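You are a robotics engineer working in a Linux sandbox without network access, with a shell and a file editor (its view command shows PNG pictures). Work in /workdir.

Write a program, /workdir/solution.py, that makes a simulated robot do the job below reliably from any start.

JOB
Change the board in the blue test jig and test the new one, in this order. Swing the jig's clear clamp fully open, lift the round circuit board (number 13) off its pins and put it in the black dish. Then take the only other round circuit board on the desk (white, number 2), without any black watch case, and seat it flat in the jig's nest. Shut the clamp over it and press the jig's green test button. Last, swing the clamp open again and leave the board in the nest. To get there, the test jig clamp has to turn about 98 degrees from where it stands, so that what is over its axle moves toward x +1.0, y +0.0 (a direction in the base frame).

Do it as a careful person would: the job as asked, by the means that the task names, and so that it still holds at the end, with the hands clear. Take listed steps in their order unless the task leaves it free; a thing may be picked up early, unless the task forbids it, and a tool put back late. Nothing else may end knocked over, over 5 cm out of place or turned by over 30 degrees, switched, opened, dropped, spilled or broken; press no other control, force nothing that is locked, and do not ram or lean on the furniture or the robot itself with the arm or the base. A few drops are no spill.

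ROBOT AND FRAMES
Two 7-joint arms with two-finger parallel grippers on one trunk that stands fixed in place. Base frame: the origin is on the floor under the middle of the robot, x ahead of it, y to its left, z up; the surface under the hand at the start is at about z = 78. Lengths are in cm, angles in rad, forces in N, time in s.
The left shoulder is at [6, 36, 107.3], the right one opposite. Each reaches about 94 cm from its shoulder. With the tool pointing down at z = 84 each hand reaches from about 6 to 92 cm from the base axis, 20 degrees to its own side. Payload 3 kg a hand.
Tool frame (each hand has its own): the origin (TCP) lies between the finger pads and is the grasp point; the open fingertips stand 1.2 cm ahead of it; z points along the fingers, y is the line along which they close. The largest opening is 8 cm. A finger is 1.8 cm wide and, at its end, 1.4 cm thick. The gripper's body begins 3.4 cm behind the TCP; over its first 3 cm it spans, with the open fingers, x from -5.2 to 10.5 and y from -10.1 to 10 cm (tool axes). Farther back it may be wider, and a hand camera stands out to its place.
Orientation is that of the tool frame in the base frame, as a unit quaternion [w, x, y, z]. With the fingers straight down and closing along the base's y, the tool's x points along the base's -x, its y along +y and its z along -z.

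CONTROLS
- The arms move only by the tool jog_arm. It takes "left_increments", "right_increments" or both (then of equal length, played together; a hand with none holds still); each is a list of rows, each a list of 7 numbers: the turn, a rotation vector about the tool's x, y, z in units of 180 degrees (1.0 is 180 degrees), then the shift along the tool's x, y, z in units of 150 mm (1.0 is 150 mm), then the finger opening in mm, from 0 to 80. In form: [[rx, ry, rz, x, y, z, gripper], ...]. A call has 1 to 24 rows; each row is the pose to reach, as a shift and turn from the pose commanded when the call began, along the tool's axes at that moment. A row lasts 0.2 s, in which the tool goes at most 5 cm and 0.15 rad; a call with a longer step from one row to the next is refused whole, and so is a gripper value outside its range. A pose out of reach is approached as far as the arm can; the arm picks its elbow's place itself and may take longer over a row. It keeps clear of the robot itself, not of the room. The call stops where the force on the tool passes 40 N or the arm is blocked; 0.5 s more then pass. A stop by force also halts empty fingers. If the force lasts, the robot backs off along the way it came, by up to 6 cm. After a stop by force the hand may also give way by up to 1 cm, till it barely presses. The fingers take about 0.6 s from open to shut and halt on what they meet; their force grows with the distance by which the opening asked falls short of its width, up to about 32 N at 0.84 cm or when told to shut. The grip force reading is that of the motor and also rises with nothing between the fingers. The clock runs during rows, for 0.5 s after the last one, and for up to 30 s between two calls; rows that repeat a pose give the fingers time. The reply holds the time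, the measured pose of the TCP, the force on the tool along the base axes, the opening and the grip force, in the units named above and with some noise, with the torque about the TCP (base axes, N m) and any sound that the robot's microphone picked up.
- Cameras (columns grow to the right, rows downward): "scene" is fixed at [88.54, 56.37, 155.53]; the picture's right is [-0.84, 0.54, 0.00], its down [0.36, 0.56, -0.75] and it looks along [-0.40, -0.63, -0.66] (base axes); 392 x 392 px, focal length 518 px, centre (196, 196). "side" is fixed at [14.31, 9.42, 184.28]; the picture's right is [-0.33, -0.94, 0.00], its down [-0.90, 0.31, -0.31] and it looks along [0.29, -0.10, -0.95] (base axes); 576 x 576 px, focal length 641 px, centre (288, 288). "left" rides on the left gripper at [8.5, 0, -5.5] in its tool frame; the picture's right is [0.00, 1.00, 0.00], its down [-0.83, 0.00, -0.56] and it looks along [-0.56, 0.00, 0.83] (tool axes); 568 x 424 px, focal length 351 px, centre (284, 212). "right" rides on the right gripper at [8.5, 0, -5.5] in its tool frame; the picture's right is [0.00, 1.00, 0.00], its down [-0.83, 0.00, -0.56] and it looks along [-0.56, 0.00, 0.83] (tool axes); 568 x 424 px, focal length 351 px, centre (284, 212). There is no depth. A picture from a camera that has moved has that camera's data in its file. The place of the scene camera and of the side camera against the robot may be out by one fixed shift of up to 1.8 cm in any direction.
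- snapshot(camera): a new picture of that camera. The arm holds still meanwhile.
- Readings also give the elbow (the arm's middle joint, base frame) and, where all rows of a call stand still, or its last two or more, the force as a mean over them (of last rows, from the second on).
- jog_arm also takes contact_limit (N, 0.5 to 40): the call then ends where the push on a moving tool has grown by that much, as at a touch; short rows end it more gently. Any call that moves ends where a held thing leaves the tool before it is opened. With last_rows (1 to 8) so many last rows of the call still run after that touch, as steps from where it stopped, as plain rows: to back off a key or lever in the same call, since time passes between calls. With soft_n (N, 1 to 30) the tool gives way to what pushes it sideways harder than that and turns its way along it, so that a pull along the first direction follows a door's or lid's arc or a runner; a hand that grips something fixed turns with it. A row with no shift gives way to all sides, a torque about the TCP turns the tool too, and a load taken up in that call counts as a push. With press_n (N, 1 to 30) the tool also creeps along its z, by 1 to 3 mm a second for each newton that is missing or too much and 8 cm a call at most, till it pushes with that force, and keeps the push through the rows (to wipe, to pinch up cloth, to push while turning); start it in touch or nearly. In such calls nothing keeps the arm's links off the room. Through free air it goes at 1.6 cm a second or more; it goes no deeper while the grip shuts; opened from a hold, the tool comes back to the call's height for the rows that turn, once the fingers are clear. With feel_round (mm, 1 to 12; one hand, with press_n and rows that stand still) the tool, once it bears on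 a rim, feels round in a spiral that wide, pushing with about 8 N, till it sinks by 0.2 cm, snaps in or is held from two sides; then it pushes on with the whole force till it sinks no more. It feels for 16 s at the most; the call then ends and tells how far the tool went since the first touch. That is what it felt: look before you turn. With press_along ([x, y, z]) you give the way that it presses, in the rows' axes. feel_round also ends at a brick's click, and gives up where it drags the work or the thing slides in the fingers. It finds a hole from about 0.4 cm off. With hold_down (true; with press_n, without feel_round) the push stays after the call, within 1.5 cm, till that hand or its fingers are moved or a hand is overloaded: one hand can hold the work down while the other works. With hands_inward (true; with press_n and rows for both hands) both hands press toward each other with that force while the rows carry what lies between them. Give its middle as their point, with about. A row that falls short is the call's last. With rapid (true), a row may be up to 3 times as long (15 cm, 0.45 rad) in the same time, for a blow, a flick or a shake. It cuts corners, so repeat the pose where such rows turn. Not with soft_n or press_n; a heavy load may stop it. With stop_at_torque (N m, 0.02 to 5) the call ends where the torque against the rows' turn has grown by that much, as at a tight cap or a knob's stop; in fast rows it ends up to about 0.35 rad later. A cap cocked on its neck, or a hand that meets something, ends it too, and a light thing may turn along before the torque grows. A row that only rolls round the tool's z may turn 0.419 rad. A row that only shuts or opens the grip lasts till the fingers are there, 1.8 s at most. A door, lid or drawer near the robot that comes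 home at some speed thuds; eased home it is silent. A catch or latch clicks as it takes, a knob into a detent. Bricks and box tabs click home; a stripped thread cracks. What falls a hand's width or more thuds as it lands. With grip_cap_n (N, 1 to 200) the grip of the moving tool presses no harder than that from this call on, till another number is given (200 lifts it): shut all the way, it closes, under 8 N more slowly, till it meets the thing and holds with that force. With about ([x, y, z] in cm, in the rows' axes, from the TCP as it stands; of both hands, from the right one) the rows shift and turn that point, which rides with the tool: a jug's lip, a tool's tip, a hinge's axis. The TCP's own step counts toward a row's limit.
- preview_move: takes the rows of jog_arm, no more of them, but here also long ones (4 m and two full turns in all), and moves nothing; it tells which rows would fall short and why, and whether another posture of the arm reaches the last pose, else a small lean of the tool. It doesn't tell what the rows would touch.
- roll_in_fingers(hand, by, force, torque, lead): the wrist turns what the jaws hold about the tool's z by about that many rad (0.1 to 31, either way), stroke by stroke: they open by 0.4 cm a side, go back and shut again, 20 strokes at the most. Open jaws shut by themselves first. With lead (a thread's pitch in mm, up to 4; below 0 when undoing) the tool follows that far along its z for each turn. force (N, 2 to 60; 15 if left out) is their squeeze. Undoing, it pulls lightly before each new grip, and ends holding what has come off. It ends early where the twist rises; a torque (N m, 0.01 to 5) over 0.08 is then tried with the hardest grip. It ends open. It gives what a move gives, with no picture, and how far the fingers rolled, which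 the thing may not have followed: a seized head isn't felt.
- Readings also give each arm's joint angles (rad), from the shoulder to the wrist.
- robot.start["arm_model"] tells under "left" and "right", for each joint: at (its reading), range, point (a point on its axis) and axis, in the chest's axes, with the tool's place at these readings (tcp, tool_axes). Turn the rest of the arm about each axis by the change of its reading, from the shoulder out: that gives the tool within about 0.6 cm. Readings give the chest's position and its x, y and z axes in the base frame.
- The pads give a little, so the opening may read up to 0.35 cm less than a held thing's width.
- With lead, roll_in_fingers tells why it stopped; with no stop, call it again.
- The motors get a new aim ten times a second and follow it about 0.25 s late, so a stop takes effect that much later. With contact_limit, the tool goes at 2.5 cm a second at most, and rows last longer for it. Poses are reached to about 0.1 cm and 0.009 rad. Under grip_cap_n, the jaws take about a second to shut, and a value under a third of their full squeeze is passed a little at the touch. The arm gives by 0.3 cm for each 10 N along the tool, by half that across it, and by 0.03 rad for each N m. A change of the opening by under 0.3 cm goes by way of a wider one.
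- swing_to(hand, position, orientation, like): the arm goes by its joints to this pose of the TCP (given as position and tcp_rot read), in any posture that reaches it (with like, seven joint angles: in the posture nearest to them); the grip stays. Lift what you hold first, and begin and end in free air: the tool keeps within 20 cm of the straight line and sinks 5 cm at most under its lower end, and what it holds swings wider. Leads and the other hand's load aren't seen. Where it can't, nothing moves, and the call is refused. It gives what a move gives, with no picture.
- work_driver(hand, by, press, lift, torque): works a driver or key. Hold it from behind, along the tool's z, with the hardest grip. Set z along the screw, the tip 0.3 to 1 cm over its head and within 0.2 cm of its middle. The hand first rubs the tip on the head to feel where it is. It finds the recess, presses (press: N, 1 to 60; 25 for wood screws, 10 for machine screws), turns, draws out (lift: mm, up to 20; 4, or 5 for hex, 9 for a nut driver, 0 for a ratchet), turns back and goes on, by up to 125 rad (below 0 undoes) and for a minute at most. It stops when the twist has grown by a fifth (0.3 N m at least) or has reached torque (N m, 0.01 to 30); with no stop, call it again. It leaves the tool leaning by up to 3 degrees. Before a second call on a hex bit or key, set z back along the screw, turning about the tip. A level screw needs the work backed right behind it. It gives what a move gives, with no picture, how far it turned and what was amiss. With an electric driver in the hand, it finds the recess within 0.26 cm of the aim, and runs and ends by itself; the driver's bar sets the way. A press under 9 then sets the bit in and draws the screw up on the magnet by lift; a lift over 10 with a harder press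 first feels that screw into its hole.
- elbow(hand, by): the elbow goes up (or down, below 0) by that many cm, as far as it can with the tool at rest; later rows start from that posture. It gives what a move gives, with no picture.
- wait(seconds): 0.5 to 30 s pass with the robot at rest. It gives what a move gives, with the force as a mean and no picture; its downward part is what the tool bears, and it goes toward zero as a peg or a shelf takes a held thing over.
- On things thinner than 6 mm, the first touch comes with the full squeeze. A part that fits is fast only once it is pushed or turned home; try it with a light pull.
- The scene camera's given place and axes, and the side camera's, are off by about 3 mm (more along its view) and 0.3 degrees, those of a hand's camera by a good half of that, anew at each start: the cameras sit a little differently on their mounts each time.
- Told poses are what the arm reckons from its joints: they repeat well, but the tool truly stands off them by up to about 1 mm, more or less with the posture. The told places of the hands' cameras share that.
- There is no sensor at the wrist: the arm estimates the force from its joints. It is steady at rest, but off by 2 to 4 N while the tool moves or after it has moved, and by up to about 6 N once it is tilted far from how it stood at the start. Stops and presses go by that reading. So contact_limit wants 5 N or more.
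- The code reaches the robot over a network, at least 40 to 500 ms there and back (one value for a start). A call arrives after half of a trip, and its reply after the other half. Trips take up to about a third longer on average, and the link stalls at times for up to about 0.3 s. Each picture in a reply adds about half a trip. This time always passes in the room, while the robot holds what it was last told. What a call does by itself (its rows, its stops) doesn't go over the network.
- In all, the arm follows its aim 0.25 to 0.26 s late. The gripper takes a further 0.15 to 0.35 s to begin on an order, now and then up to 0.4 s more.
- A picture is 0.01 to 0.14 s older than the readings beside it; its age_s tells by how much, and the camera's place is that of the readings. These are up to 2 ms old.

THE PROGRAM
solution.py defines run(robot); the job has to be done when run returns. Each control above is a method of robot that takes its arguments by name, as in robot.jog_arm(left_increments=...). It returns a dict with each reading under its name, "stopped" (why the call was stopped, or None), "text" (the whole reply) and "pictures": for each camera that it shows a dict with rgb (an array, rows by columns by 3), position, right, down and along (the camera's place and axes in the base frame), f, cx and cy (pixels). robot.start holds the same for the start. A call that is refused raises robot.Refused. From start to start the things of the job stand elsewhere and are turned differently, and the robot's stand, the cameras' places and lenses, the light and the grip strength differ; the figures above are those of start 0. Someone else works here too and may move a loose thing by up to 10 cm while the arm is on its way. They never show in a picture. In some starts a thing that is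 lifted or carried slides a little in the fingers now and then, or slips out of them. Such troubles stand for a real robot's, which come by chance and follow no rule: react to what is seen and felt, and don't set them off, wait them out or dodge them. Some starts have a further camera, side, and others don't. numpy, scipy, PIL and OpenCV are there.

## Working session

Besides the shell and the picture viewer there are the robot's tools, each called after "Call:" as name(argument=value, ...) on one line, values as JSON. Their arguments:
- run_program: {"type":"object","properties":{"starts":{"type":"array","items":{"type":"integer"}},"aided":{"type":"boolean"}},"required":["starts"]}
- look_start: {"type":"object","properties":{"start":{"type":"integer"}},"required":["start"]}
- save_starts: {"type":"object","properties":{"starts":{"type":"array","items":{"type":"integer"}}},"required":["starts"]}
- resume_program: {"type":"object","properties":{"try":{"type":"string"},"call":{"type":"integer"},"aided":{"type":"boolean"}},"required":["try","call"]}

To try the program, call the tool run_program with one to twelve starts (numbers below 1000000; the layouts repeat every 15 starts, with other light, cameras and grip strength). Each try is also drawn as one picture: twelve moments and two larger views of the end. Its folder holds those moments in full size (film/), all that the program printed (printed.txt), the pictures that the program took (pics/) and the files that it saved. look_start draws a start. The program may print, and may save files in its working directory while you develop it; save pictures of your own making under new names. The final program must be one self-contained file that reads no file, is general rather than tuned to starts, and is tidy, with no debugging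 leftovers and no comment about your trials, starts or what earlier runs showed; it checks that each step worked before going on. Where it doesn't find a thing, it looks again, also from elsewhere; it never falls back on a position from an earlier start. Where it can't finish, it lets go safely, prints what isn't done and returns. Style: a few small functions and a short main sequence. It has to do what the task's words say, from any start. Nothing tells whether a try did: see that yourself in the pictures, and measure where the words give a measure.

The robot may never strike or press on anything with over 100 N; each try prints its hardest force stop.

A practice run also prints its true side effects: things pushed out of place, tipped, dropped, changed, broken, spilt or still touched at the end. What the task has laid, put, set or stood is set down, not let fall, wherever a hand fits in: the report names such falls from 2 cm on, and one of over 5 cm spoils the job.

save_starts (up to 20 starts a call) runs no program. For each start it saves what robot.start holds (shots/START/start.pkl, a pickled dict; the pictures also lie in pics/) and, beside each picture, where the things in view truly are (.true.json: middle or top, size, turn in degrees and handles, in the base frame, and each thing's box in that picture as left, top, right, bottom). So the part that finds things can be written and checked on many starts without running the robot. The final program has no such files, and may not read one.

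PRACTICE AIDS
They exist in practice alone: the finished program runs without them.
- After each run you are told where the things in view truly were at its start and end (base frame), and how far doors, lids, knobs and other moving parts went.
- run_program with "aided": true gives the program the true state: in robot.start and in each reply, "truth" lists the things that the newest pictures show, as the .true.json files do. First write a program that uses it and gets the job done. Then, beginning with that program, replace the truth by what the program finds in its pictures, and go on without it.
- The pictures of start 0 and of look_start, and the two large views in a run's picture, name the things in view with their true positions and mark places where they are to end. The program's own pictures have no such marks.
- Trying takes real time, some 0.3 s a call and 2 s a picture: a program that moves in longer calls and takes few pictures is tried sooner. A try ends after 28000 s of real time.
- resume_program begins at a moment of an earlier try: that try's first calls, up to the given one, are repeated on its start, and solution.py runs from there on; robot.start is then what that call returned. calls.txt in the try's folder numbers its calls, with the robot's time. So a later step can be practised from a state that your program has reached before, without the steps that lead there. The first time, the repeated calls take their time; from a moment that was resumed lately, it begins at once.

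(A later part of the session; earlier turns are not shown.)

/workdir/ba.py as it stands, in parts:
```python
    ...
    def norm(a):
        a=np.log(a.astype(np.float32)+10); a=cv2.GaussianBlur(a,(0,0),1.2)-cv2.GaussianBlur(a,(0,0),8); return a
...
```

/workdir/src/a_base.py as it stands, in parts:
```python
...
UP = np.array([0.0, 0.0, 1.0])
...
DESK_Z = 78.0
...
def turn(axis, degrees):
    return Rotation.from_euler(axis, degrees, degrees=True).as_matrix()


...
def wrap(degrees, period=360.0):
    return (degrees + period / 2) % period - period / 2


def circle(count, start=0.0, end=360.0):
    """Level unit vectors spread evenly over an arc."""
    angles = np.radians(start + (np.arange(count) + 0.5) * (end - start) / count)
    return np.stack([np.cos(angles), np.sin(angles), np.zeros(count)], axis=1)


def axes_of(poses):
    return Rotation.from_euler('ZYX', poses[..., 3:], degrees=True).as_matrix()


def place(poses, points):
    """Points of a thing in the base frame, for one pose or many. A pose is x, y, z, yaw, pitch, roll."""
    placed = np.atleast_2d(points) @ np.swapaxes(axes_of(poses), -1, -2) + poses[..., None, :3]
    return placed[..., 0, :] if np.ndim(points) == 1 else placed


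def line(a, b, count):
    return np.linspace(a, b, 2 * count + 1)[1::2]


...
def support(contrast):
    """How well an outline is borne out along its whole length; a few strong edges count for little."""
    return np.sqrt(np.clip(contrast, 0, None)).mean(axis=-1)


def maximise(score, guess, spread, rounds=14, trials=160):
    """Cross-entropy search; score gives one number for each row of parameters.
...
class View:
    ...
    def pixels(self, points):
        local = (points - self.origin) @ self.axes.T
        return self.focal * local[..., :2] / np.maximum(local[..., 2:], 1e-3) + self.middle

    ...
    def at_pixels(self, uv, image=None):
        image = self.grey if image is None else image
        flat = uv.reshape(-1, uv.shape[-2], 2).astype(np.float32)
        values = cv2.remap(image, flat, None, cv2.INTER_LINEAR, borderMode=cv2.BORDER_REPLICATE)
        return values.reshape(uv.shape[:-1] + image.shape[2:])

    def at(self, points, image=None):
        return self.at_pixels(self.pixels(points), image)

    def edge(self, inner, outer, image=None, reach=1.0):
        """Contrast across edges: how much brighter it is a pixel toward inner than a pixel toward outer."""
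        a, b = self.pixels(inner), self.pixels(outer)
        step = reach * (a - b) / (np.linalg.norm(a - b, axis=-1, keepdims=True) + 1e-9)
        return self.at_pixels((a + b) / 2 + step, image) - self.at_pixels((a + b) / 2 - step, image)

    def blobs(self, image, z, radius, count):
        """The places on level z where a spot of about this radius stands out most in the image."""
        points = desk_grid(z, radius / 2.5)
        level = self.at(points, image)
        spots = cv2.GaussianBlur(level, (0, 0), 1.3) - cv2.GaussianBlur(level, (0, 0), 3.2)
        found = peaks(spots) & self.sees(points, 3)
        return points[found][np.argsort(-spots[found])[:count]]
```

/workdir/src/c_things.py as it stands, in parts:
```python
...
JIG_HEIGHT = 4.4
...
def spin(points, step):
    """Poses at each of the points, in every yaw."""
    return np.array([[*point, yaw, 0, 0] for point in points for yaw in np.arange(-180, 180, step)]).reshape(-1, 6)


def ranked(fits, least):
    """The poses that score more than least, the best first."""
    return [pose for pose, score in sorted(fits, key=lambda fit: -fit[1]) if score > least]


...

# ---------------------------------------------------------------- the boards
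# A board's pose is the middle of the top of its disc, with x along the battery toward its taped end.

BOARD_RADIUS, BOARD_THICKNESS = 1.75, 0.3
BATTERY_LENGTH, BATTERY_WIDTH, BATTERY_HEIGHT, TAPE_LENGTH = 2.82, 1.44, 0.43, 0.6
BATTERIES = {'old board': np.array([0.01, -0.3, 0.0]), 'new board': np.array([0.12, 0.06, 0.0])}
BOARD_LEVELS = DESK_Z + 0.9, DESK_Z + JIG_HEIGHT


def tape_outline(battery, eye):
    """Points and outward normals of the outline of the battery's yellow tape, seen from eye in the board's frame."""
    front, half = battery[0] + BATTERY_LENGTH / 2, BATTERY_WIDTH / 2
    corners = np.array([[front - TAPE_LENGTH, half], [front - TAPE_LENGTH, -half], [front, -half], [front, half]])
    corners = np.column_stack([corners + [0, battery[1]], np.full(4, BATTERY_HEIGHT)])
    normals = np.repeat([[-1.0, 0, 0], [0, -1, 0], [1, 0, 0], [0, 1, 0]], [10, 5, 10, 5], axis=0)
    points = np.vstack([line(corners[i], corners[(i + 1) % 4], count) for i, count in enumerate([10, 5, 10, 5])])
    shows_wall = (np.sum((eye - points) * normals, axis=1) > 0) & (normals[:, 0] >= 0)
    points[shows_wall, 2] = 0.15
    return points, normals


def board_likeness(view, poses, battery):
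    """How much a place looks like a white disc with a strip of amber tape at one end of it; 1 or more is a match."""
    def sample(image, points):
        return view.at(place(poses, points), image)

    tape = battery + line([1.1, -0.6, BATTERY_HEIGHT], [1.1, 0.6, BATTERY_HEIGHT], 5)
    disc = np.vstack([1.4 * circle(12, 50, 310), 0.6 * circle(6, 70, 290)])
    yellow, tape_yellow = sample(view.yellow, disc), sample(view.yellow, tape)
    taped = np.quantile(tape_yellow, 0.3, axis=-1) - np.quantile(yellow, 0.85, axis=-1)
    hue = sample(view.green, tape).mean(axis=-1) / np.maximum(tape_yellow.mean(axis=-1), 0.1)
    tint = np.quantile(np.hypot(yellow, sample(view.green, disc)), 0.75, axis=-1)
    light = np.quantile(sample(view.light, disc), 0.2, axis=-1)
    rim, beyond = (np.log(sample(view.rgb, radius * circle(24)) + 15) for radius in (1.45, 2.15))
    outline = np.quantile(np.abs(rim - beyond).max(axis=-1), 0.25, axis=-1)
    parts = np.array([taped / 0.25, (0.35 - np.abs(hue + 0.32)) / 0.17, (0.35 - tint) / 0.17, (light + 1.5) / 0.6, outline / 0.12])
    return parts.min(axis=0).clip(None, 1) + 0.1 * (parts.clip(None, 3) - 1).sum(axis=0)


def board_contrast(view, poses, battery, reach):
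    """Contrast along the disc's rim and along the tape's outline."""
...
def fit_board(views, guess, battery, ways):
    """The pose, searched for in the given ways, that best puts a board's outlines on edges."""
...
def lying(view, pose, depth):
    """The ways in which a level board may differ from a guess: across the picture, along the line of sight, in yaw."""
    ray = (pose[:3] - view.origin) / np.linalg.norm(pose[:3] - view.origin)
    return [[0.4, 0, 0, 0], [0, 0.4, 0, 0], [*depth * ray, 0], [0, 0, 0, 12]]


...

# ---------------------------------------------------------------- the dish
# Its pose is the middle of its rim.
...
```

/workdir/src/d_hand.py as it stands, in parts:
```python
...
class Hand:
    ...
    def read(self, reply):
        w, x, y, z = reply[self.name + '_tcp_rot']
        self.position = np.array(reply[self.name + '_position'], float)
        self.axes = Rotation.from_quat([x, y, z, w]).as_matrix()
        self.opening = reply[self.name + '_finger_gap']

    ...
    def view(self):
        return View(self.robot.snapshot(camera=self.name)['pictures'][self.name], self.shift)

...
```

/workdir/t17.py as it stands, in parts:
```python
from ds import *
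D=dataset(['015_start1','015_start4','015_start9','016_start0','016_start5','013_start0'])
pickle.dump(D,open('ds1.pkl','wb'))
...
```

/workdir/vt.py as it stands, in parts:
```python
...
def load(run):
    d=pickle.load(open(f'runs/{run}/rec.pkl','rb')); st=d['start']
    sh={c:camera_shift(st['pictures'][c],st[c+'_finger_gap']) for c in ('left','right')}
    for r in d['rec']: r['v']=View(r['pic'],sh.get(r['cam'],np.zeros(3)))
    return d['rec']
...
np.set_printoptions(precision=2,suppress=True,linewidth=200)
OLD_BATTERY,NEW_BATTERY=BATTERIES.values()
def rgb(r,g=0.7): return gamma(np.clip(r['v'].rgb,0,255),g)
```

View /workdir/pics/m.png

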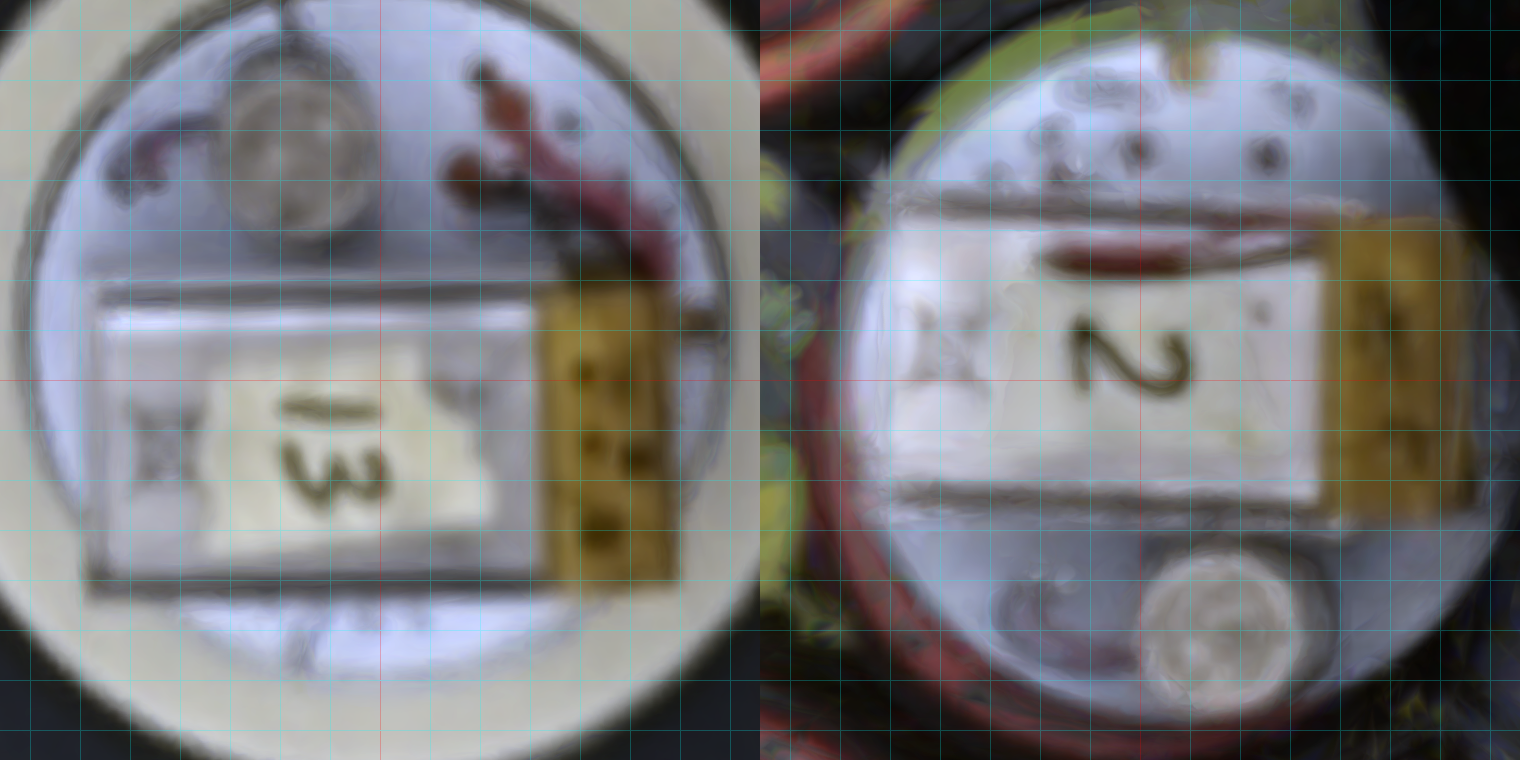

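```bash
cd /workdir && cat > t18.py <<'EOF'
from vt import *
import itertools
D=pickle.load(open('ds1.pkl','rb'))
def px(P,rot=0):
    P=(np.array(P,float)-380)/200*[1,-1]; return P@turn('z',rot)[:2,:2].T
S={'old board':[px([(283,407),(378,411)]),px([(288,445),(292,470),(312,497),(330,490),(335,470),(350,485),(372,495),(385,480),(372,455)]),px([(110,294),(530,292)]),px([(110,582),(530,582)])],
   'new board':[px([(322,390),(318,325),(345,335),(365,375),(390,395),(415,390),(427,365),(412,340)],1.6),px([(295,260),(420,263),(540,250)],1.6),px([(150,205),(460,213)],1.6),px([(150,493),(540,505)],1.6)]}
for k in S: print(k,[np.round(s,2).tolist() for s in S[k]])
def marks(strokes,h=0.43):
    P=[];N=[]
    for s in strokes:
        for a,b in zip(s[:-1],s[1:]):
            L=np.linalg.norm(b-a); n=max(1,int(round(min(L/0.06,12)))); P+=list(line(a,b,n)); N+=[[-(b-a)[1]/L,(b-a)[0]/L,0]]*n
    return np.c_[P,np.full(len(P),h)],np.array(N)
def ridge(v,poses,P,N,w=0.1):
    l,m,r=(v.at(place(poses,P+s*w*N),v.light) for s in(-1,0,1)); return np.minimum(l,r)-m
groups={}
for d in D:
    if d['held'] or d['d']>24 or d['cam'] not in('left','right') or d['tilt']: continue
    if board_likeness(d['v'],fit_board([d['v']],d['p'],BATTERIES[d['name']],lying(d['v'],d['p'],0.02)),BATTERIES[d['name']])<0.3 and d['p'][2]>78.6: continue
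    groups.setdefault((d['name'],d['run'],d['cam'],tuple(d['p'][:4])),[]).append(d)
for k,g in sorted(groups.items()):
    if len(g)<2: continue
    V=[d['v'] for d in g]; b=BATTERIES[k[0]]; P,N=marks(S[k[0]])
    rays=np.array([(v.origin-g[0]['p'][:3])/np.linalg.norm(v.origin-g[0]['p'][:3]) for v in V])
    if (rays@rays.T).min()>np.cos(np.radians(15)): continue
    p0=fit_board(V,g[0]['p'],b,np.diag([.3,.3,.3,5]))
    ps,sc=maximise(lambda r: sum(support(ridge(v,r,P,N)) for v in V),p0,[.12,.12,.15,4],16,300)
    pr,_=maximise(lambda r: sum(support(board_contrast(v,r,b,1)[0]) for v in V),ps,[.12,.12,.2],14,200)
    pr2,_=maximise(lambda r: sum(support(board_contrast(v,r,b,1)[0]) for v in V),ps,[.12,.12],14,200)
    pt,_=maximise(lambda r: sum(support(board_contrast(v,r,b,1)[1]) for v in V),ps,[.12,.12],14,200)
    A=axes_of(ps)
    print(k[0][:3],k[1][2:],k[2][0],[d['i'] for d in g],'marks',ps[:4]-g[0]['p'][:4],'%.2f'%(sc/len(V)),'rim3',(pr-ps)[:3]@A,'rim2',((pr2-ps)[:3]@A)[:2],'tape',((pt-ps)[:3]@A)[:2])
EOF
python3 t18.py
```

```text
old board [[[-0.48, -0.14], [-0.01, -0.16]], [[-0.46, -0.32], [-0.44, -0.45], [-0.34, -0.58], [-0.25, -0.55], [-0.22, -0.45], [-0.15, -0.52], [-0.04, -0.57], [0.02, -0.5], [-0.04, -0.38]], [[-1.35, 0.43], [0.75, 0.44]], [[-1.35, -1.01], [0.75, -1.01]]]
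new board [[[-0.29, -0.06], [-0.32, 0.27], [-0.18, 0.22], [-0.08, 0.02], [0.05, -0.07], [0.18, -0.05], [0.23, 0.08], [0.15, 0.2]], [[-0.44, 0.59], [0.18, 0.59], [0.78, 0.67]], [[-1.17, 0.84], [0.38, 0.85]], [[-1.13, -0.6], [0.82, -0.6]]]
new 3_start0 r [12, 13, 14] marks [ 0.01 -0.04 -0.    1.1 ] 0.62 rim3 [-0.02  0.02 -0.03] rim2 [-0.01  0.02] tape [-0.03  0.04]
new 5_start1 r [19, 20] marks [ 0.16 -0.   -0.05  1.13] 0.65 rim3 [0.05 0.02 0.02] rim2 [0.03 0.02] tape [-0.01  0.06]
new 5_start4 r [12, 13, 14] marks [ 0.05  0.09 -0.    1.09] 0.55 rim3 [0.03 0.01 0.02] rim2 [0.02 0.01] tape [-0.01  0.04]
new 5_start9 r [12, 13] marks [0.01 0.06 0.03 0.81] 0.76 rim3 [-0.    0.01 -0.02] rim2 [0.03 0.01] tape [-0.03  0.05]
new 6_start0 r [16, 17, 18] marks [ 0.02 -0.11 -0.06  0.51] 0.56 rim3 [ 0.05  0.01 -0.01] rim2 [0.05 0.01] tape [-0.01  0.05]
new 6_start0 r [9, 10, 11] marks [ 0.02 -0.09  0.01  1.5 ] 0.58 rim3 [-0.    0.02 -0.06] rim2 [0.04 0.02] tape [-0.    0.04]
new 6_start0 r [4, 5, 6] marks [ 0.03 -0.06 -0.01  0.67] 0.55 rim3 [-0.01  0.02 -0.03] rim2 [0.02 0.03] tape [-0.02  0.07]
new 6_start5 r [24, 25, 26] marks [ 0.09  0.06 -0.    1.01] 0.39 rim3 [0.1  0.03 0.07] rim2 [0.06 0.02] tape [0.03 0.04]
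new 6_start5 r [17, 18, 19] marks [0.08 0.08 0.05 1.4 ] 0.37 rim3 [0.13 0.01 0.1 ] rim2 [0.06 0.01] tape [0.04 0.04]
new 6_start5 r [10, 11, 12] marks [0.02 0.04 0.04 1.55] 0.35 rim3 [0.08 0.01 0.02] rim2 [0.07 0.01] tape [0.04 0.04]
new 6_start5 r [5, 6, 7] marks [ 0.13  0.09 -0.03  0.48] 0.34 rim3 [0.1  0.02 0.11] rim2 [ 0.05 -0.01] tape [0.06 0.05]
old 3_start0 l [1, 2] marks [-0.09  0.13  0.24  0.57] 0.33 rim3 [ 0.   -0.11 -0.12] rim2 [ 0.01 -0.01] tape [ 0.   -0.04]
old 5_start1 l [2, 6, 7, 8] marks [-0.03  0.01  0.19 -0.22] 0.57 rim3 [ 0.01 -0.05 -0.07] rim2 [ 0.01 -0.  ] tape [ 0.01 -0.04]
old 5_start4 l [2, 3, 6, 7, 8] marks [-0.03 -0.    0.19 -0.01] 0.37 rim3 [ 0.03 -0.09 -0.11] rim2 [ 0.02 -0.02] tape [ 0.02 -0.04]
old 5_start9 l [2, 5, 6, 7] marks [ 0.12  0.09 -0.04 -0.2 ] 0.55 rim3 [ 0.01 -0.02 -0.07] rim2 [0.   0.03] tape [ 0.02 -0.04]
```

```bash
cd /workdir && python3 - <<'EOF'
p='/workdir/src/c_things.py'; s=open(p).read()
a=s.index('# ---------------------------------------------------------------- the boards'); b=s.index('# ---------------------------------------------------------------- the dish')
new='''# ---------------------------------------------------------------- the boards
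# A board's pose is the middle of the top of its disc, with x along the battery toward its taped end.

BOARD_RADIUS = 1.75
BOARD_LEVELS = DESK_Z + 0.8, DESK_Z + JIG_HEIGHT
BATTERY_LENGTH, BATTERY_WIDTH, BATTERY_HEIGHT, TAPE_LENGTH = 2.82, 1.44, 0.43, 0.6


def trace(strokes, spacing):
    """Points along strokes on top of the battery, and the normals to the left of them."""
    ends = [np.array([[*a, BATTERY_HEIGHT], [*b, BATTERY_HEIGHT]]) for stroke in strokes for a, b in zip(stroke, stroke[1:])]
    runs = [line(a, b, int(np.clip(np.linalg.norm(b - a) / spacing, 2, 12))) for a, b in ends]
    normals = np.vstack([np.cross(UP, np.gradient(run, axis=0)) for run in runs])
    return np.vstack(runs), normals / np.linalg.norm(normals, axis=1, keepdims=True)


class Board:
    """A white disc under a battery that has amber tape round one end, a dark seam along each side and a number on it."""

    def __init__(self, name, battery, number):
        self.name, self.battery = name, np.array([*battery, 0.0])
        front, half = BATTERY_LENGTH / 2, BATTERY_WIDTH / 2
        back = front - TAPE_LENGTH
        self.tape = trace([np.array([[back, -half], [back, half], [front, half], [front, -half], [back, -half]]) + battery], 0.12)
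        self.marks = trace([*number, *(np.array([[-1.25, side], [0.5, side]]) + battery for side in (-half, half))], 0.06)

    def likeness(self, view, poses):
        """How much a place looks like a white disc with a strip of amber at one end of it; 1 or more is a match."""
        tape = place(poses, self.battery + line([1.1, -0.6, BATTERY_HEIGHT], [1.1, 0.6, BATTERY_HEIGHT], 5))
        disc = place(poses, np.vstack([1.4 * circle(12, 50, 310), 0.6 * circle(6, 70, 290)]))
        yellow, amber = view.at(disc, view.yellow), view.at(tape, view.yellow)
        taped = np.quantile(amber, 0.3, axis=-1) - np.quantile(yellow, 0.85, axis=-1)
        hue = view.at(tape, view.green).mean(axis=-1) / np.maximum(amber.mean(axis=-1), 0.1)
        tint = np.quantile(np.hypot(yellow, view.at(disc, view.green)), 0.75, axis=-1)
        light = np.quantile(view.at(disc, view.light), 0.2, axis=-1)
        parts = np.array([taped / 0.25, (0.35 - np.abs(hue + 0.32)) / 0.17, (0.35 - tint) / 0.17, (light + 1.5) / 0.6])
        return parts.min(axis=0).clip(None, 1) + 0.1 * (parts.clip(None, 3) - 1).sum(axis=0)

    def contrast(self, view, poses, reach):
        """Contrast along the tape's outline, along the dark marks and along the disc's rim."""
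        first = np.atleast_2d(poses)[0]
        points, normals = self.tape
        shows_wall = (normals @ ((view.origin - first[:3]) @ axes_of(first)) > 0) & (normals[:, 0] > -0.5)
        points = points - 0.28 * np.outer(shows_wall, UP)
        tape = view.edge(place(poses, points - normals / 100), place(poses, points + normals / 100), view.yellow, reach)
        points, normals = self.marks
        left, middle, right = (view.at(place(poses, points + side * reach * normals), view.light) for side in (-0.11, 0, 0.11))
        inner, outer = (place(poses, (BOARD_RADIUS + side) * circle(60)) for side in (-0.01, 0.01))
        rim = np.maximum(view.edge(inner, outer, view.light, reach), 0) - view.edge(inner, outer, view.yellow, reach)
        return tape, np.minimum(left, right) - middle, rim

    def fit(self, views, guess, ways):
        """The pose, searched for in the given ways, that best puts the outlines and marks where the pictures have them."""
        def score(poses, reach):
            return sum(weight * support(part) for view in views
                       for weight, part in zip((1, 1.5, 0.5), self.contrast(view, poses, reach)))

        pose, _ = maximise(lambda rows: score(rows, 2), guess, ways, 5, 300)
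        return maximise(lambda rows: score(rows, 1), pose, 0.3 * np.array(ways), 11, 120)[0]

    def evidence(self, view, pose):
        """How well the tape and the marks are borne out."""
        tape, marks, _ = self.contrast(view, pose, 1.5)
        return support(tape) * support(marks)

    def candidates(self, view, near=np.zeros(2), within=np.inf):
        """Places within a distance of near that look like the board, the likeliest first."""
        fits = []
        for level in BOARD_LEVELS:
            tapes = view.blobs(view.yellow, level + BATTERY_HEIGHT, 0.55, 2000)
            poses = spin(tapes[np.linalg.norm(tapes[:, :2] - near[:2], axis=1) < within][:400], 15)
            if len(poses):
                poses[:, :3] = place(poses, -self.battery - [1.1, 0, BATTERY_HEIGHT])
                scores = self.likeness(view, poses).reshape(-1, 24)
                best = poses.reshape(-1, 24, 6)[np.arange(len(scores)), scores.argmax(axis=1)]
                fits += [maximise(lambda rows: self.likeness(view, rows), pose, [0.3, 0.3, 0, 15], 4, 60)
                         for pose in best[np.argsort(-scores.max(axis=1))[:16]]]
        return ranked(fits, 0.7)


def lying(view, pose, depth):
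    """The ways in which a level board may differ from a guess: across the desk, along the line of sight, in yaw."""
    ray = (pose[:3] - view.origin) / np.linalg.norm(pose[:3] - view.origin)
    return [[0.4, 0, 0, 0], [0, 0.4, 0, 0], [*depth * ray, 0], [0, 0, 0, 15]]


OLD = Board('old board', (0.01, -0.3), [
    [(-0.48, -0.14), (-0.01, -0.16)],
    [(-0.46, -0.32), (-0.44, -0.45), (-0.34, -0.58), (-0.25, -0.55), (-0.22, -0.45), (-0.15, -0.52), (-0.04, -0.57),
     (0.02, -0.5), (-0.04, -0.38)]])
NEW = Board('new board', (0.1, 0.105), [
    [(-0.3, -0.07), (-0.33, 0.26), (-0.19, 0.21), (-0.09, 0.01), (0.04, -0.08), (0.17, -0.06), (0.22, 0.07), (0.14, 0.19)],
    [(-0.45, 0.58), (0.17, 0.58)]])


'''
s=s[:a]+new+s[b:]; open(p,'w').write(s)
p='/workdir/vt.py'; s=open(p).read(); s=s.replace("OLD_BATTERY,NEW_BATTERY=BATTERIES.values()","BOARDS={'old board':OLD,'new board':NEW}"); open(p,'w').write(s)
EOF
cat > t19.py <<'EOF'
from vt import *
import time
D=pickle.load(open('ds1.pkl','rb'))
# close looks: true vs false evidence
import collections
rows=collections.defaultdict(list)
for d in D:
    if d['held'] or d['cam'] not in('left','right') or d['d']>36: continue
    v=d['v']; B=BOARDS[d['name']]; O=OLD if B is NEW else NEW
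    el=np.degrees(np.arcsin((v.origin[2]-d['p'][2])/d['d']))
    if el<33: continue
    t=time.time(); C=B.candidates(v,d['p'],12)
    F=[B.fit([v],c,lying(v,c,2)) for c in C[:8]]; E=[B.evidence(v,f) for f in F]
    ok=[np.linalg.norm(v.pixels(f[:3])-v.pixels(d['p'][:3]))*d['d']/351<0.5 and abs(wrap(f[3]-d['p'][3]))<8 for f in F]
    te=max([e for e,o in zip(E,ok) if o],default=0); fe=max([e for e,o in zip(E,ok) if not o],default=0)
    g=O.fit([v],d['p'],lying(v,d['p'],2))
    best=F[int(np.argmax(E))] if F else d['p']*0
    print(d['name'][:3],d['run'][2:],d['i'],'d%.0f el%.0f z%.1f'%(d['d'],el,d['p'][2]),'n',len(C),'rank',ok.index(True) if any(ok) else None,'true %.2f false %.2f other %.2f'%(te,fe,O.evidence(v,g)),'dz %.1f'%(best[2]-d['p'][2]),'%.1fs'%(time.time()-t))
EOF
python3 t19.py > t19.out; awk '{print}' t19.out | awk '$1=="new" || NR%3==0' | head -90
```

```text
old 5_start1 6 d22 el64 z82.4 n 16 rank 2 true 0.37 false 0.19 other 0.23 dz 0.0 0.9s
old 5_start1 16 d26 el75 z78.7 n 6 rank 0 true 0.42 false 0.01 other 0.27 dz 0.4 0.7s
new 5_start1 18 d24 el60 z79.4 n 11 rank 3 true 0.25 false 0.07 other 0.11 dz 0.1 0.9s
new 5_start1 19 d19 el61 z79.4 n 8 rank 0 true 0.42 false 0.07 other 0.04 dz 0.1 0.8s
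new 5_start1 20 d12 el41 z79.4 n 4 rank 1 true 0.33 false 0.05 other 0.22 dz -0.1 0.5s
old 5_start1 35 d26 el74 z78.7 n 9 rank 0 true 0.25 false 0.05 other 0.03 dz 0.3 0.9s
old 5_start1 45 d23 el73 z78.7 n 11 rank 0 true 0.29 false 0.08 other 0.06 dz 0.2 0.9s
old 5_start1 49 d23 el73 z78.7 n 11 rank 0 true 0.35 false 0.06 other 0.24 dz 0.5 0.9s
old 5_start4 3 d23 el59 z82.4 n 14 rank 0 true 0.36 false 0.13 other 0.24 dz 0.2 0.8s
old 5_start4 8 d13 el39 z82.4 n 9 rank 3 true 0.18 false 0.07 other 0.08 dz 0.2 0.9s
new 5_start4 12 d22 el60 z79.4 n 13 rank 5 true 0.31 false 0.11 other 0.10 dz 0.2 0.9s
new 5_start4 13 d19 el60 z79.4 n 7 rank 0 true 0.43 false 0.06 other 0.23 dz 0.1 0.8s
new 5_start4 14 d12 el39 z79.4 n 3 rank 1 true 0.31 false 0.06 other 0.22 dz -0.0 0.5s
old 5_start4 22 d28 el81 z78.7 n 26 rank 0 true 0.35 false 0.06 other 0.11 dz 0.9 1.0s
old 5_start4 31 d23 el81 z78.7 n 26 rank 0 true 0.23 false 0.11 other 0.09 dz 0.6 0.9s
old 5_start4 37 d26 el85 z78.7 n 13 rank 0 true 0.18 false 0.06 other 0.08 dz 0.4 0.9s
old 5_start9 1 d22 el59 z82.4 n 12 rank None true 0.00 false 0.15 other 0.09 dz -2.5 0.9s
old 5_start9 6 d19 el59 z82.4 n 15 rank 0 true 0.41 false 0.17 other 0.20 dz 0.0 0.9s
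new 5_start9 11 d24 el60 z79.4 n 13 rank 5 true 0.38 false 0.05 other 0.12 dz 0.2 0.9s
new 5_start9 12 d19 el60 z79.4 n 7 rank 0 true 0.52 false 0.05 other 0.30 dz 0.1 0.8s
new 5_start9 13 d12 el40 z79.4 n 4 rank 1 true 0.37 false 0.05 other 0.27 dz -0.0 0.6s
new 5_start9 15 d34 el42 z78.3 n 12 rank 0 true 0.31 false 0.12 other 0.21 dz 0.3 0.9s
old 5_start9 21 d22 el84 z78.7 n 14 rank 0 true 0.40 false 0.03 other 0.13 dz 0.4 0.9s
old 5_start9 28 d23 el78 z78.7 n 18 rank 0 true 0.44 false 0.02 other 0.27 dz 0.3 0.9s
old 5_start9 32 d24 el78 z78.7 n 20 rank 0 true 0.36 false 0.02 other 0.08 dz 0.2 0.9s
old 5_start9 37 d23 el86 z78.7 n 11 rank 0 true 0.39 false 0.02 other 0.05 dz 0.2 0.9s
old 5_start9 44 d23 el78 z78.7 n 19 rank 0 true 0.43 false 0.03 other 0.04 dz 0.4 1.0s
old 5_start9 48 d23 el78 z78.7 n 19 rank 0 true 0.40 false 0.02 other 0.04 dz 0.3 1.3s
new 6_start0 4 d23 el60 z79.4 n 12 rank 3 true 0.22 false 0.08 other 0.10 dz 0.1 1.0s
new 6_start0 5 d19 el61 z79.4 n 8 rank 0 true 0.42 false 0.07 other 0.22 dz 0.1 1.0s
new 6_start0 6 d12 el41 z79.4 n 3 rank 1 true 0.30 false 0.05 other 0.22 dz -0.0 0.6s
new 6_start0 9 d12 el42 z78.3 n 10 rank 7 true 0.07 false 0.12 other 0.14 dz -1.0 1.2s
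new 6_start0 10 d19 el60 z78.3 n 14 rank 1 true 0.40 false 0.12 other 0.15 dz 0.3 1.3s
new 6_start0 11 d22 el64 z78.3 n 17 rank 2 true 0.31 false 0.11 other 0.16 dz -0.1 1.2s
new 6_start0 12 d30 el67 z78.3 n 13 rank 4 true 0.23 false 0.10 other 0.11 dz 0.2 1.8s
new 6_start0 16 d12 el42 z78.3 n 12 rank 5 true 0.27 false 0.11 other 0.18 dz 0.0 1.1s
new 6_start0 17 d19 el60 z78.3 n 9 rank 6 true 0.39 false 0.11 other 0.15 dz 0.1 1.1s
new 6_start0 18 d22 el65 z78.3 n 15 rank 2 true 0.30 false 0.12 other 0.14 dz -0.1 1.1s
new 6_start0 19 d31 el69 z78.3 n 9 rank 1 true 0.28 false 0.11 other 0.14 dz 0.2 1.0s
old 6_start5 2 d23 el59 z82.4 n 15 rank 0 true 0.24 false 0.11 other 0.12 dz -0.3 1.0s
new 6_start5 5 d23 el62 z79.4 n 11 rank 1 true 0.13 false 0.05 other 0.08 dz 0.7 1.0s
new 6_start5 6 d20 el60 z79.4 n 7 rank 0 true 0.28 false 0.05 other 0.14 dz 0.3 0.9s
new 6_start5 7 d12 el40 z79.4 n 3 rank 0 true 0.24 false 0.05 other 0.17 dz -0.0 0.6s
new 6_start5 10 d13 el41 z78.3 n 10 rank 7 true 0.26 false 0.07 other 0.17 dz 0.1 1.0s
new 6_start5 11 d19 el60 z78.3 n 13 rank 1 true 0.26 false 0.09 other 0.13 dz 0.3 1.1s
new 6_start5 12 d22 el63 z78.3 n 12 rank 0 true 0.21 false 0.09 other 0.09 dz 0.0 1.0s
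new 6_start5 13 d31 el67 z78.3 n 13 rank 0 true 0.16 false 0.07 other 0.08 dz -0.4 1.3s
new 6_start5 17 d13 el41 z78.3 n 8 rank 3 true 0.19 false 0.10 other 0.10 dz 0.1 1.0s
new 6_start5 18 d19 el60 z78.3 n 9 rank 2 true 0.27 false 0.13 other 0.10 dz 0.4 1.2s
new 6_start5 19 d22 el65 z78.3 n 14 rank 0 true 0.23 false 0.10 other 0.14 dz 0.5 1.0s
new 6_start5 20 d31 el69 z78.3 n 12 rank 0 true 0.16 false 0.08 other 0.10 dz 0.6 1.0s
new 6_start5 24 d13 el43 z78.3 n 18 rank None true 0.00 false 0.07 other 0.14 dz 3.6 1.2s
new 6_start5 25 d19 el60 z78.3 n 20 rank 1 true 0.34 false 0.09 other 0.18 dz 0.2 1.1s
new 6_start5 26 d23 el67 z78.3 n 17 rank None true 0.00 false 0.10 other 0.13 dz 1.0 1.3s
new 6_start5 27 d31 el70 z78.3 n 11 rank 1 true 0.11 false 0.10 other 0.08 dz 0.1 1.4s
old 3_start0 1 d22 el59 z82.4 n 16 rank 1 true 0.22 false 0.10 other 0.11 dz 0.1 2.2s
new 3_start0 11 d35 el57 z79.4 n 7 rank 0 true 0.20 false 0.08 other 0.05 dz 0.5 1.1s
new 3_start0 12 d18 el72 z79.4 n 9 rank 1 true 0.37 false 0.06 other 0.16 dz -0.1 1.2s
new 3_start0 13 d17 el60 z79.4 n 9 rank 3 true 0.32 false 0.07 other 0.14 dz -0.1 1.0s
new 3_start0 14 d12 el40 z79.4 n 3 rank 1 true 0.31 false 0.06 other 0.23 dz -0.0 0.6s
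new 3_start0 25 d12 el41 z82.4 n 11 rank None true 0.00 false 0.10 other 0.15 dz -0.1 1.0s
new 3_start0 26 d22 el53 z82.4 n 13 rank 2 true 0.39 false 0.10 other 0.20 dz 0.1 1.0s
new 3_start0 27 d22 el59 z82.4 n 17 rank 1 true 0.34 false 0.13 other 0.17 dz 0.2 1.0s
new 3_start0 28 d22 el60 z82.4 n 12 rank None true 0.00 false 0.12 other 0.02 dz 0.0 1.0s
new 3_start0 29 d22 el63 z82.4 n 6 rank None true 0.00 false 0.14 other 0.02 dz 0.2 0.8s
new 3_start0 30 d22 el63 z82.4 n 8 rank None true 0.00 false 0.12 other 0.02 dz -0.9 1.0s
new 3_start0 31 d22 el63 z82.4 n 8 rank None true 0.00 false 0.13 other 0.02 dz 0.1 1.0s
new 3_start0 32 d22 el63 z82.4 n 8 rank None true 0.00 false 0.13 other 0.01 dz 0.0 1.2s
new 3_start0 33 d22 el63 z82.4 n 7 rank None true 0.00 false 0.11 other 0.01 dz -1.5 1.0s
new 3_start0 34 d22 el63 z82.4 n 8 rank None true 0.00 false 0.12 other 0.01 dz 2.2 1.2s
```

```bash
cd /workdir && python3 - <<'EOF'
p='/workdir/src/c_things.py'; s=open(p).read()
a=s.index('def trace('); b=s.index('    def likeness(self, view, poses):\n        """How much a place looks like a white')
s=s[:a]+'''def correlation(values, pattern):
    values, pattern = values - values.mean(axis=-1, keepdims=True), pattern - pattern.mean()
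    return values @ pattern / (np.linalg.norm(values, axis=-1) * np.linalg.norm(pattern) + 1e-6)


def detail(image, blur, scale):
    """The image's detail between blur and a third of a cm, at scale pixels to the cm."""
    return cv2.GaussianBlur(image, (0, 0), blur * scale) - cv2.GaussianBlur(image, (0, 0), scale / 3)


class Board:
    """A white disc under a battery that has amber tape round one end, a dark seam along each side and a number on it."""
    SCALE, SIZE = 50, 200

    def __init__(self, name, battery, strokes):
        self.name, self.battery = name, np.array([*battery, 0.0])
        front, half = BATTERY_LENGTH / 2, BATTERY_WIDTH / 2
        self.light, self.yellow = np.zeros((2, self.SIZE, self.SIZE), np.float32)
        cv2.rectangle(self.yellow, *self.drawn([[front - TAPE_LENGTH, -half], [front, half]] + self.battery[:2]), 1, -1)
        seams = [[[-front, side], [front - TAPE_LENGTH, side]] + self.battery[:2] for side in (-half, half)]
        cv2.polylines(self.light, [self.drawn(seam) for seam in seams], False, -0.7, 4)
        cv2.polylines(self.light, [self.drawn(stroke) for stroke in strokes], False, -1, 4)
        self.light -= 0.7 * self.yellow
        x, y = np.meshgrid(np.arange(-1.1, 1.58, 0.08), np.arange(-0.88, 0.9, 0.08))
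        self.points = np.stack([x.ravel(), y.ravel(), np.full(x.size, BATTERY_HEIGHT)], axis=1) + self.battery
        self.points = self.points[np.linalg.norm(self.points[:, :2], axis=1) < BOARD_RADIUS]

    def drawn(self, points):
        return np.int32(np.round(np.array(points)[:, :2] * self.SCALE + self.SIZE / 2))

    def matcher(self, view, pose, blur):
        """A function that tells how well the battery's drawing matches the picture at poses near this one, up to 1."""
        scale = view.focal / np.linalg.norm(pose[:3] - view.origin)
        spread = np.hypot(blur, 1.2 / scale)
        x, y = self.drawn(self.points).T
        pairs = [(detail(view.light, blur, scale), detail(self.light, spread, self.SCALE)[y, x]),
                 (cv2.GaussianBlur(view.yellow, (0, 0), blur * scale), cv2.GaussianBlur(self.yellow, (0, 0), spread * self.SCALE)[y, x])]

        def match(poses):
            uv = view.pixels(place(poses, self.points))
            light, yellow = (correlation(view.at_pixels(uv, image), pattern) for image, pattern in pairs)
            return 0.7 * light + 0.3 * yellow

        return match

    def fit(self, views, guess, ways):
        """The pose, searched for in the given ways, at which the battery matches best, and its worst match there."""
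        pose = guess
        for blur, share, rounds, trials in ((0.14, 1.0, 5, 200), (0.02, 0.3, 10, 100)):
            matchers = [self.matcher(view, pose, blur) for view in views]
            pose, _ = maximise(lambda rows: sum(match(rows) for match in matchers), pose, share * np.array(ways), rounds, trials)
        return pose, min(match(pose) for match in matchers)

'''+s[b:]
a=s.index('    def contrast(self, view, poses, reach):'); b=s.index('    def candidates(self')
s=s[:a]+s[b:]
open(p,'w').write(s)
EOF
cat > t19.py <<'EOF'
from vt import *
import time
D=pickle.load(open('ds1.pkl','rb'))
for k,d in enumerate(D):
    if d['held'] or d['cam'] not in('left','right') or d['d']>36: continue
    if d['name']=='old board' and k%4: continue
    if d['run']=='013_start0' and d['i']>27: continue
    v=d['v']; B=BOARDS[d['name']]; O=OLD if B is NEW else NEW
    el=np.degrees(np.arcsin((v.origin[2]-d['p'][2])/d['d']))
    if el<33: continue
    t=time.time(); C=B.candidates(v,d['p'],12)
    R=[B.fit([v],c,lying(v,c,2)) for c in C[:8]]; F=[r[0] for r in R]; E=[r[1] for r in R]
    ok=[np.linalg.norm(v.pixels(f[:3])-v.pixels(d['p'][:3]))*d['d']/351<0.5 and abs(wrap(f[3]-d['p'][3]))<8 for f in F]
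    te=max([e for e,o in zip(E,ok) if o],default=0); fe=max([e for e,o in zip(E,ok) if not o],default=0)
    g,oe=O.fit([v],d['p'],lying(v,d['p'],2)); q,qe=B.fit([v],d['p'],lying(v,d['p'],1))
    best=F[int(np.argmax(E))] if F else d['p']*0
    print(d['name'][:3],d['run'][2:],d['i'],'d%.0f el%.0f z%.1f'%(d['d'],el,d['p'][2]),'rank',ok.index(True) if any(ok) else None,'true %.2f (%.2f) false %.2f other %.2f'%(te,qe,fe,oe),'dz %.1f'%(best[2]-d['p'][2]),'%.1fs'%(time.time()-t))
EOF
python3 t19.py
```

```text
old 5_start1 6 d22 el64 z82.4 rank 2 true 0.68 (0.68) false 0.53 other 0.63 dz 0.2 0.9s
new 5_start1 18 d24 el60 z79.4 rank 3 true 0.54 (0.55) false 0.59 other 0.55 dz -4.5 0.9s
new 5_start1 19 d19 el61 z79.4 rank 0 true 0.66 (0.62) false 0.47 other 0.59 dz -0.7 0.9s
new 5_start1 20 d12 el41 z79.4 rank 1 true 0.53 (0.54) false 0.34 other 0.58 dz -1.6 0.6s
old 5_start1 48 d23 el73 z78.7 rank 0 true 0.71 (0.68) false 0.65 other 0.57 dz -0.4 0.9s
old 5_start4 3 d23 el59 z82.4 rank 0 true 0.68 (0.67) false 0.52 other 0.64 dz 0.0 0.9s
old 5_start4 7 d19 el59 z82.4 rank 2 true 0.67 (0.65) false 0.50 other 0.60 dz 0.3 0.8s
old 5_start4 10 d27 el82 z78.7 rank 0 true 0.74 (0.69) false 0.66 other 0.66 dz -0.1 0.8s
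new 5_start4 12 d22 el60 z79.4 rank 5 true 0.59 (0.62) false 0.51 other 0.62 dz -3.0 0.8s
new 5_start4 13 d19 el60 z79.4 rank 0 true 0.65 (0.63) false 0.46 other 0.57 dz -0.5 0.8s
new 5_start4 14 d12 el39 z79.4 rank 1 true 0.53 (0.56) false 0.25 other 0.60 dz -3.3 0.5s
old 5_start4 31 d23 el81 z78.7 rank 0 true 0.66 (0.66) false 0.59 other 0.64 dz -1.3 0.8s
old 5_start4 44 d23 el81 z78.7 rank 0 true 0.75 (0.71) false 0.59 other 0.64 dz 0.1 0.8s
new 5_start9 11 d24 el60 z79.4 rank 5 true 0.61 (0.58) false 0.52 other 0.59 dz -0.3 0.8s
new 5_start9 12 d19 el60 z79.4 rank 0 true 0.65 (0.60) false 0.38 other 0.55 dz 0.2 0.8s
new 5_start9 13 d12 el40 z79.4 rank 1 true 0.54 (0.55) false 0.31 other 0.58 dz -1.3 0.6s
new 5_start9 15 d34 el42 z78.3 rank 0 true 0.63 (0.64) false 0.60 other 0.59 dz -2.5 0.8s
old 5_start9 27 d33 el77 z78.7 rank 0 true 0.63 (0.63) false 0.00 other 0.58 dz -3.8 0.4s
old 5_start9 32 d24 el78 z78.7 rank 0 true 0.73 (0.68) false 0.45 other 0.62 dz 0.4 0.9s
old 5_start9 35 d28 el81 z78.7 rank 0 true 0.72 (0.67) false 0.55 other 0.60 dz -0.1 0.9s
old 5_start9 38 d24 el87 z78.7 rank 0 true 0.75 (0.75) false 0.40 other 0.67 dz -0.4 0.6s
old 5_start9 45 d24 el79 z78.7 rank 0 true 0.70 (0.66) false 0.50 other 0.59 dz -0.5 0.8s
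new 6_start0 4 d23 el60 z79.4 rank 3 true 0.49 (0.47) false 0.48 other 0.52 dz -4.2 0.8s
new 6_start0 5 d19 el61 z79.4 rank 0 true 0.68 (0.65) false 0.45 other 0.58 dz -0.7 0.8s
new 6_start0 6 d12 el41 z79.4 rank 1 true 0.60 (0.60) false 0.28 other 0.58 dz -0.4 0.5s
new 6_start0 9 d12 el42 z78.3 rank None true 0.00 (0.45) false 0.47 other 0.39 dz 3.2 0.9s
new 6_start0 10 d19 el60 z78.3 rank 1 true 0.66 (0.61) false 0.47 other 0.54 dz 0.5 0.8s
new 6_start0 11 d22 el64 z78.3 rank 2 true 0.76 (0.75) false 0.50 other 0.66 dz 0.2 0.9s
new 6_start0 12 d30 el67 z78.3 rank 4 true 0.76 (0.75) false 0.54 other 0.71 dz -1.1 0.8s
new 6_start0 16 d12 el42 z78.3 rank 5 true 0.47 (0.47) false 0.44 other 0.39 dz 0.7 0.9s
new 6_start0 17 d19 el60 z78.3 rank 6 true 0.68 (0.66) false 0.54 other 0.60 dz -0.2 0.8s
new 6_start0 18 d22 el65 z78.3 rank 2 true 0.78 (0.77) false 0.47 other 0.69 dz -0.3 0.8s
new 6_start0 19 d31 el69 z78.3 rank 1 true 0.72 (0.70) false 0.55 other 0.64 dz -0.6 0.8s
new 6_start5 5 d23 el62 z79.4 rank 1 true 0.58 (0.57) false 0.61 other 0.59 dz -5.9 0.9s
new 6_start5 6 d20 el60 z79.4 rank 0 true 0.69 (0.66) false 0.43 other 0.62 dz -0.2 0.8s
new 6_start5 7 d12 el40 z79.4 rank 0 true 0.58 (0.57) false 0.32 other 0.63 dz -3.4 0.5s
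new 6_start5 10 d13 el41 z78.3 rank 7 true 0.51 (0.51) false 0.49 other 0.47 dz 0.8 0.9s
new 6_start5 11 d19 el60 z78.3 rank 1 true 0.76 (0.74) false 0.52 other 0.61 dz 0.8 0.8s
new 6_start5 12 d22 el63 z78.3 rank 0 true 0.85 (0.85) false 0.54 other 0.76 dz -0.1 0.8s
new 6_start5 13 d31 el67 z78.3 rank 0 true 0.79 (0.79) false 0.53 other 0.73 dz -1.1 0.8s
new 6_start5 17 d13 el41 z78.3 rank 3 true 0.49 (0.49) false 0.70 other 0.43 dz -0.0 0.8s
new 6_start5 18 d19 el60 z78.3 rank 2 true 0.79 (0.78) false 0.53 other 0.69 dz -0.4 0.8s
new 6_start5 19 d22 el65 z78.3 rank 0 true 0.85 (0.85) false 0.63 other 0.78 dz -0.3 0.8s
new 6_start5 20 d31 el69 z78.3 rank 0 true 0.79 (0.79) false 0.60 other 0.74 dz -2.0 0.8s
new 6_start5 24 d13 el43 z78.3 rank None true 0.00 (0.49) false 0.59 other 0.43 dz -1.7 0.8s
new 6_start5 25 d19 el60 z78.3 rank 1 true 0.79 (0.77) false 0.60 other 0.64 dz 0.4 0.8s
old 6_start5 26 d27 el39 z82.4 rank 0 true 0.64 (0.64) false 0.67 other 0.59 dz -6.5 0.7s
new 6_start5 26 d23 el67 z78.3 rank None true 0.00 (0.76) false 0.62 other 0.71 dz 0.2 0.8s
new 6_start5 27 d31 el70 z78.3 rank 1 true 0.71 (0.69) false 0.67 other 0.65 dz -3.3 0.8s
old 3_start0 1 d22 el59 z82.4 rank 1 true 0.65 (0.65) false 0.48 other 0.60 dz -1.1 0.9s
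new 3_start0 11 d35 el57 z79.4 rank 0 true 0.67 (0.66) false 0.69 other 0.63 dz -5.6 0.8s
new 3_start0 12 d18 el72 z79.4 rank 1 true 0.54 (0.61) false 0.38 other 0.57 dz -2.6 0.8s
new 3_start0 13 d17 el60 z79.4 rank 3 true 0.47 (0.50) false 0.52 other 0.50 dz -4.6 0.8s
new 3_start0 14 d12 el40 z79.4 rank 1 true 0.54 (0.57) false 0.40 other 0.60 dz -3.4 0.5s
new 3_start0 25 d12 el41 z82.4 rank None true 0.00 (0.62) false 0.47 other 0.55 dz -2.3 0.8s
new 3_start0 26 d22 el53 z82.4 rank 2 true 0.68 (0.64) false 0.57 other 0.56 dz -0.8 0.8s
new 3_start0 27 d22 el59 z82.4 rank 1 true 0.72 (0.72) false 0.50 other 0.63 dz -0.4 0.8s
```

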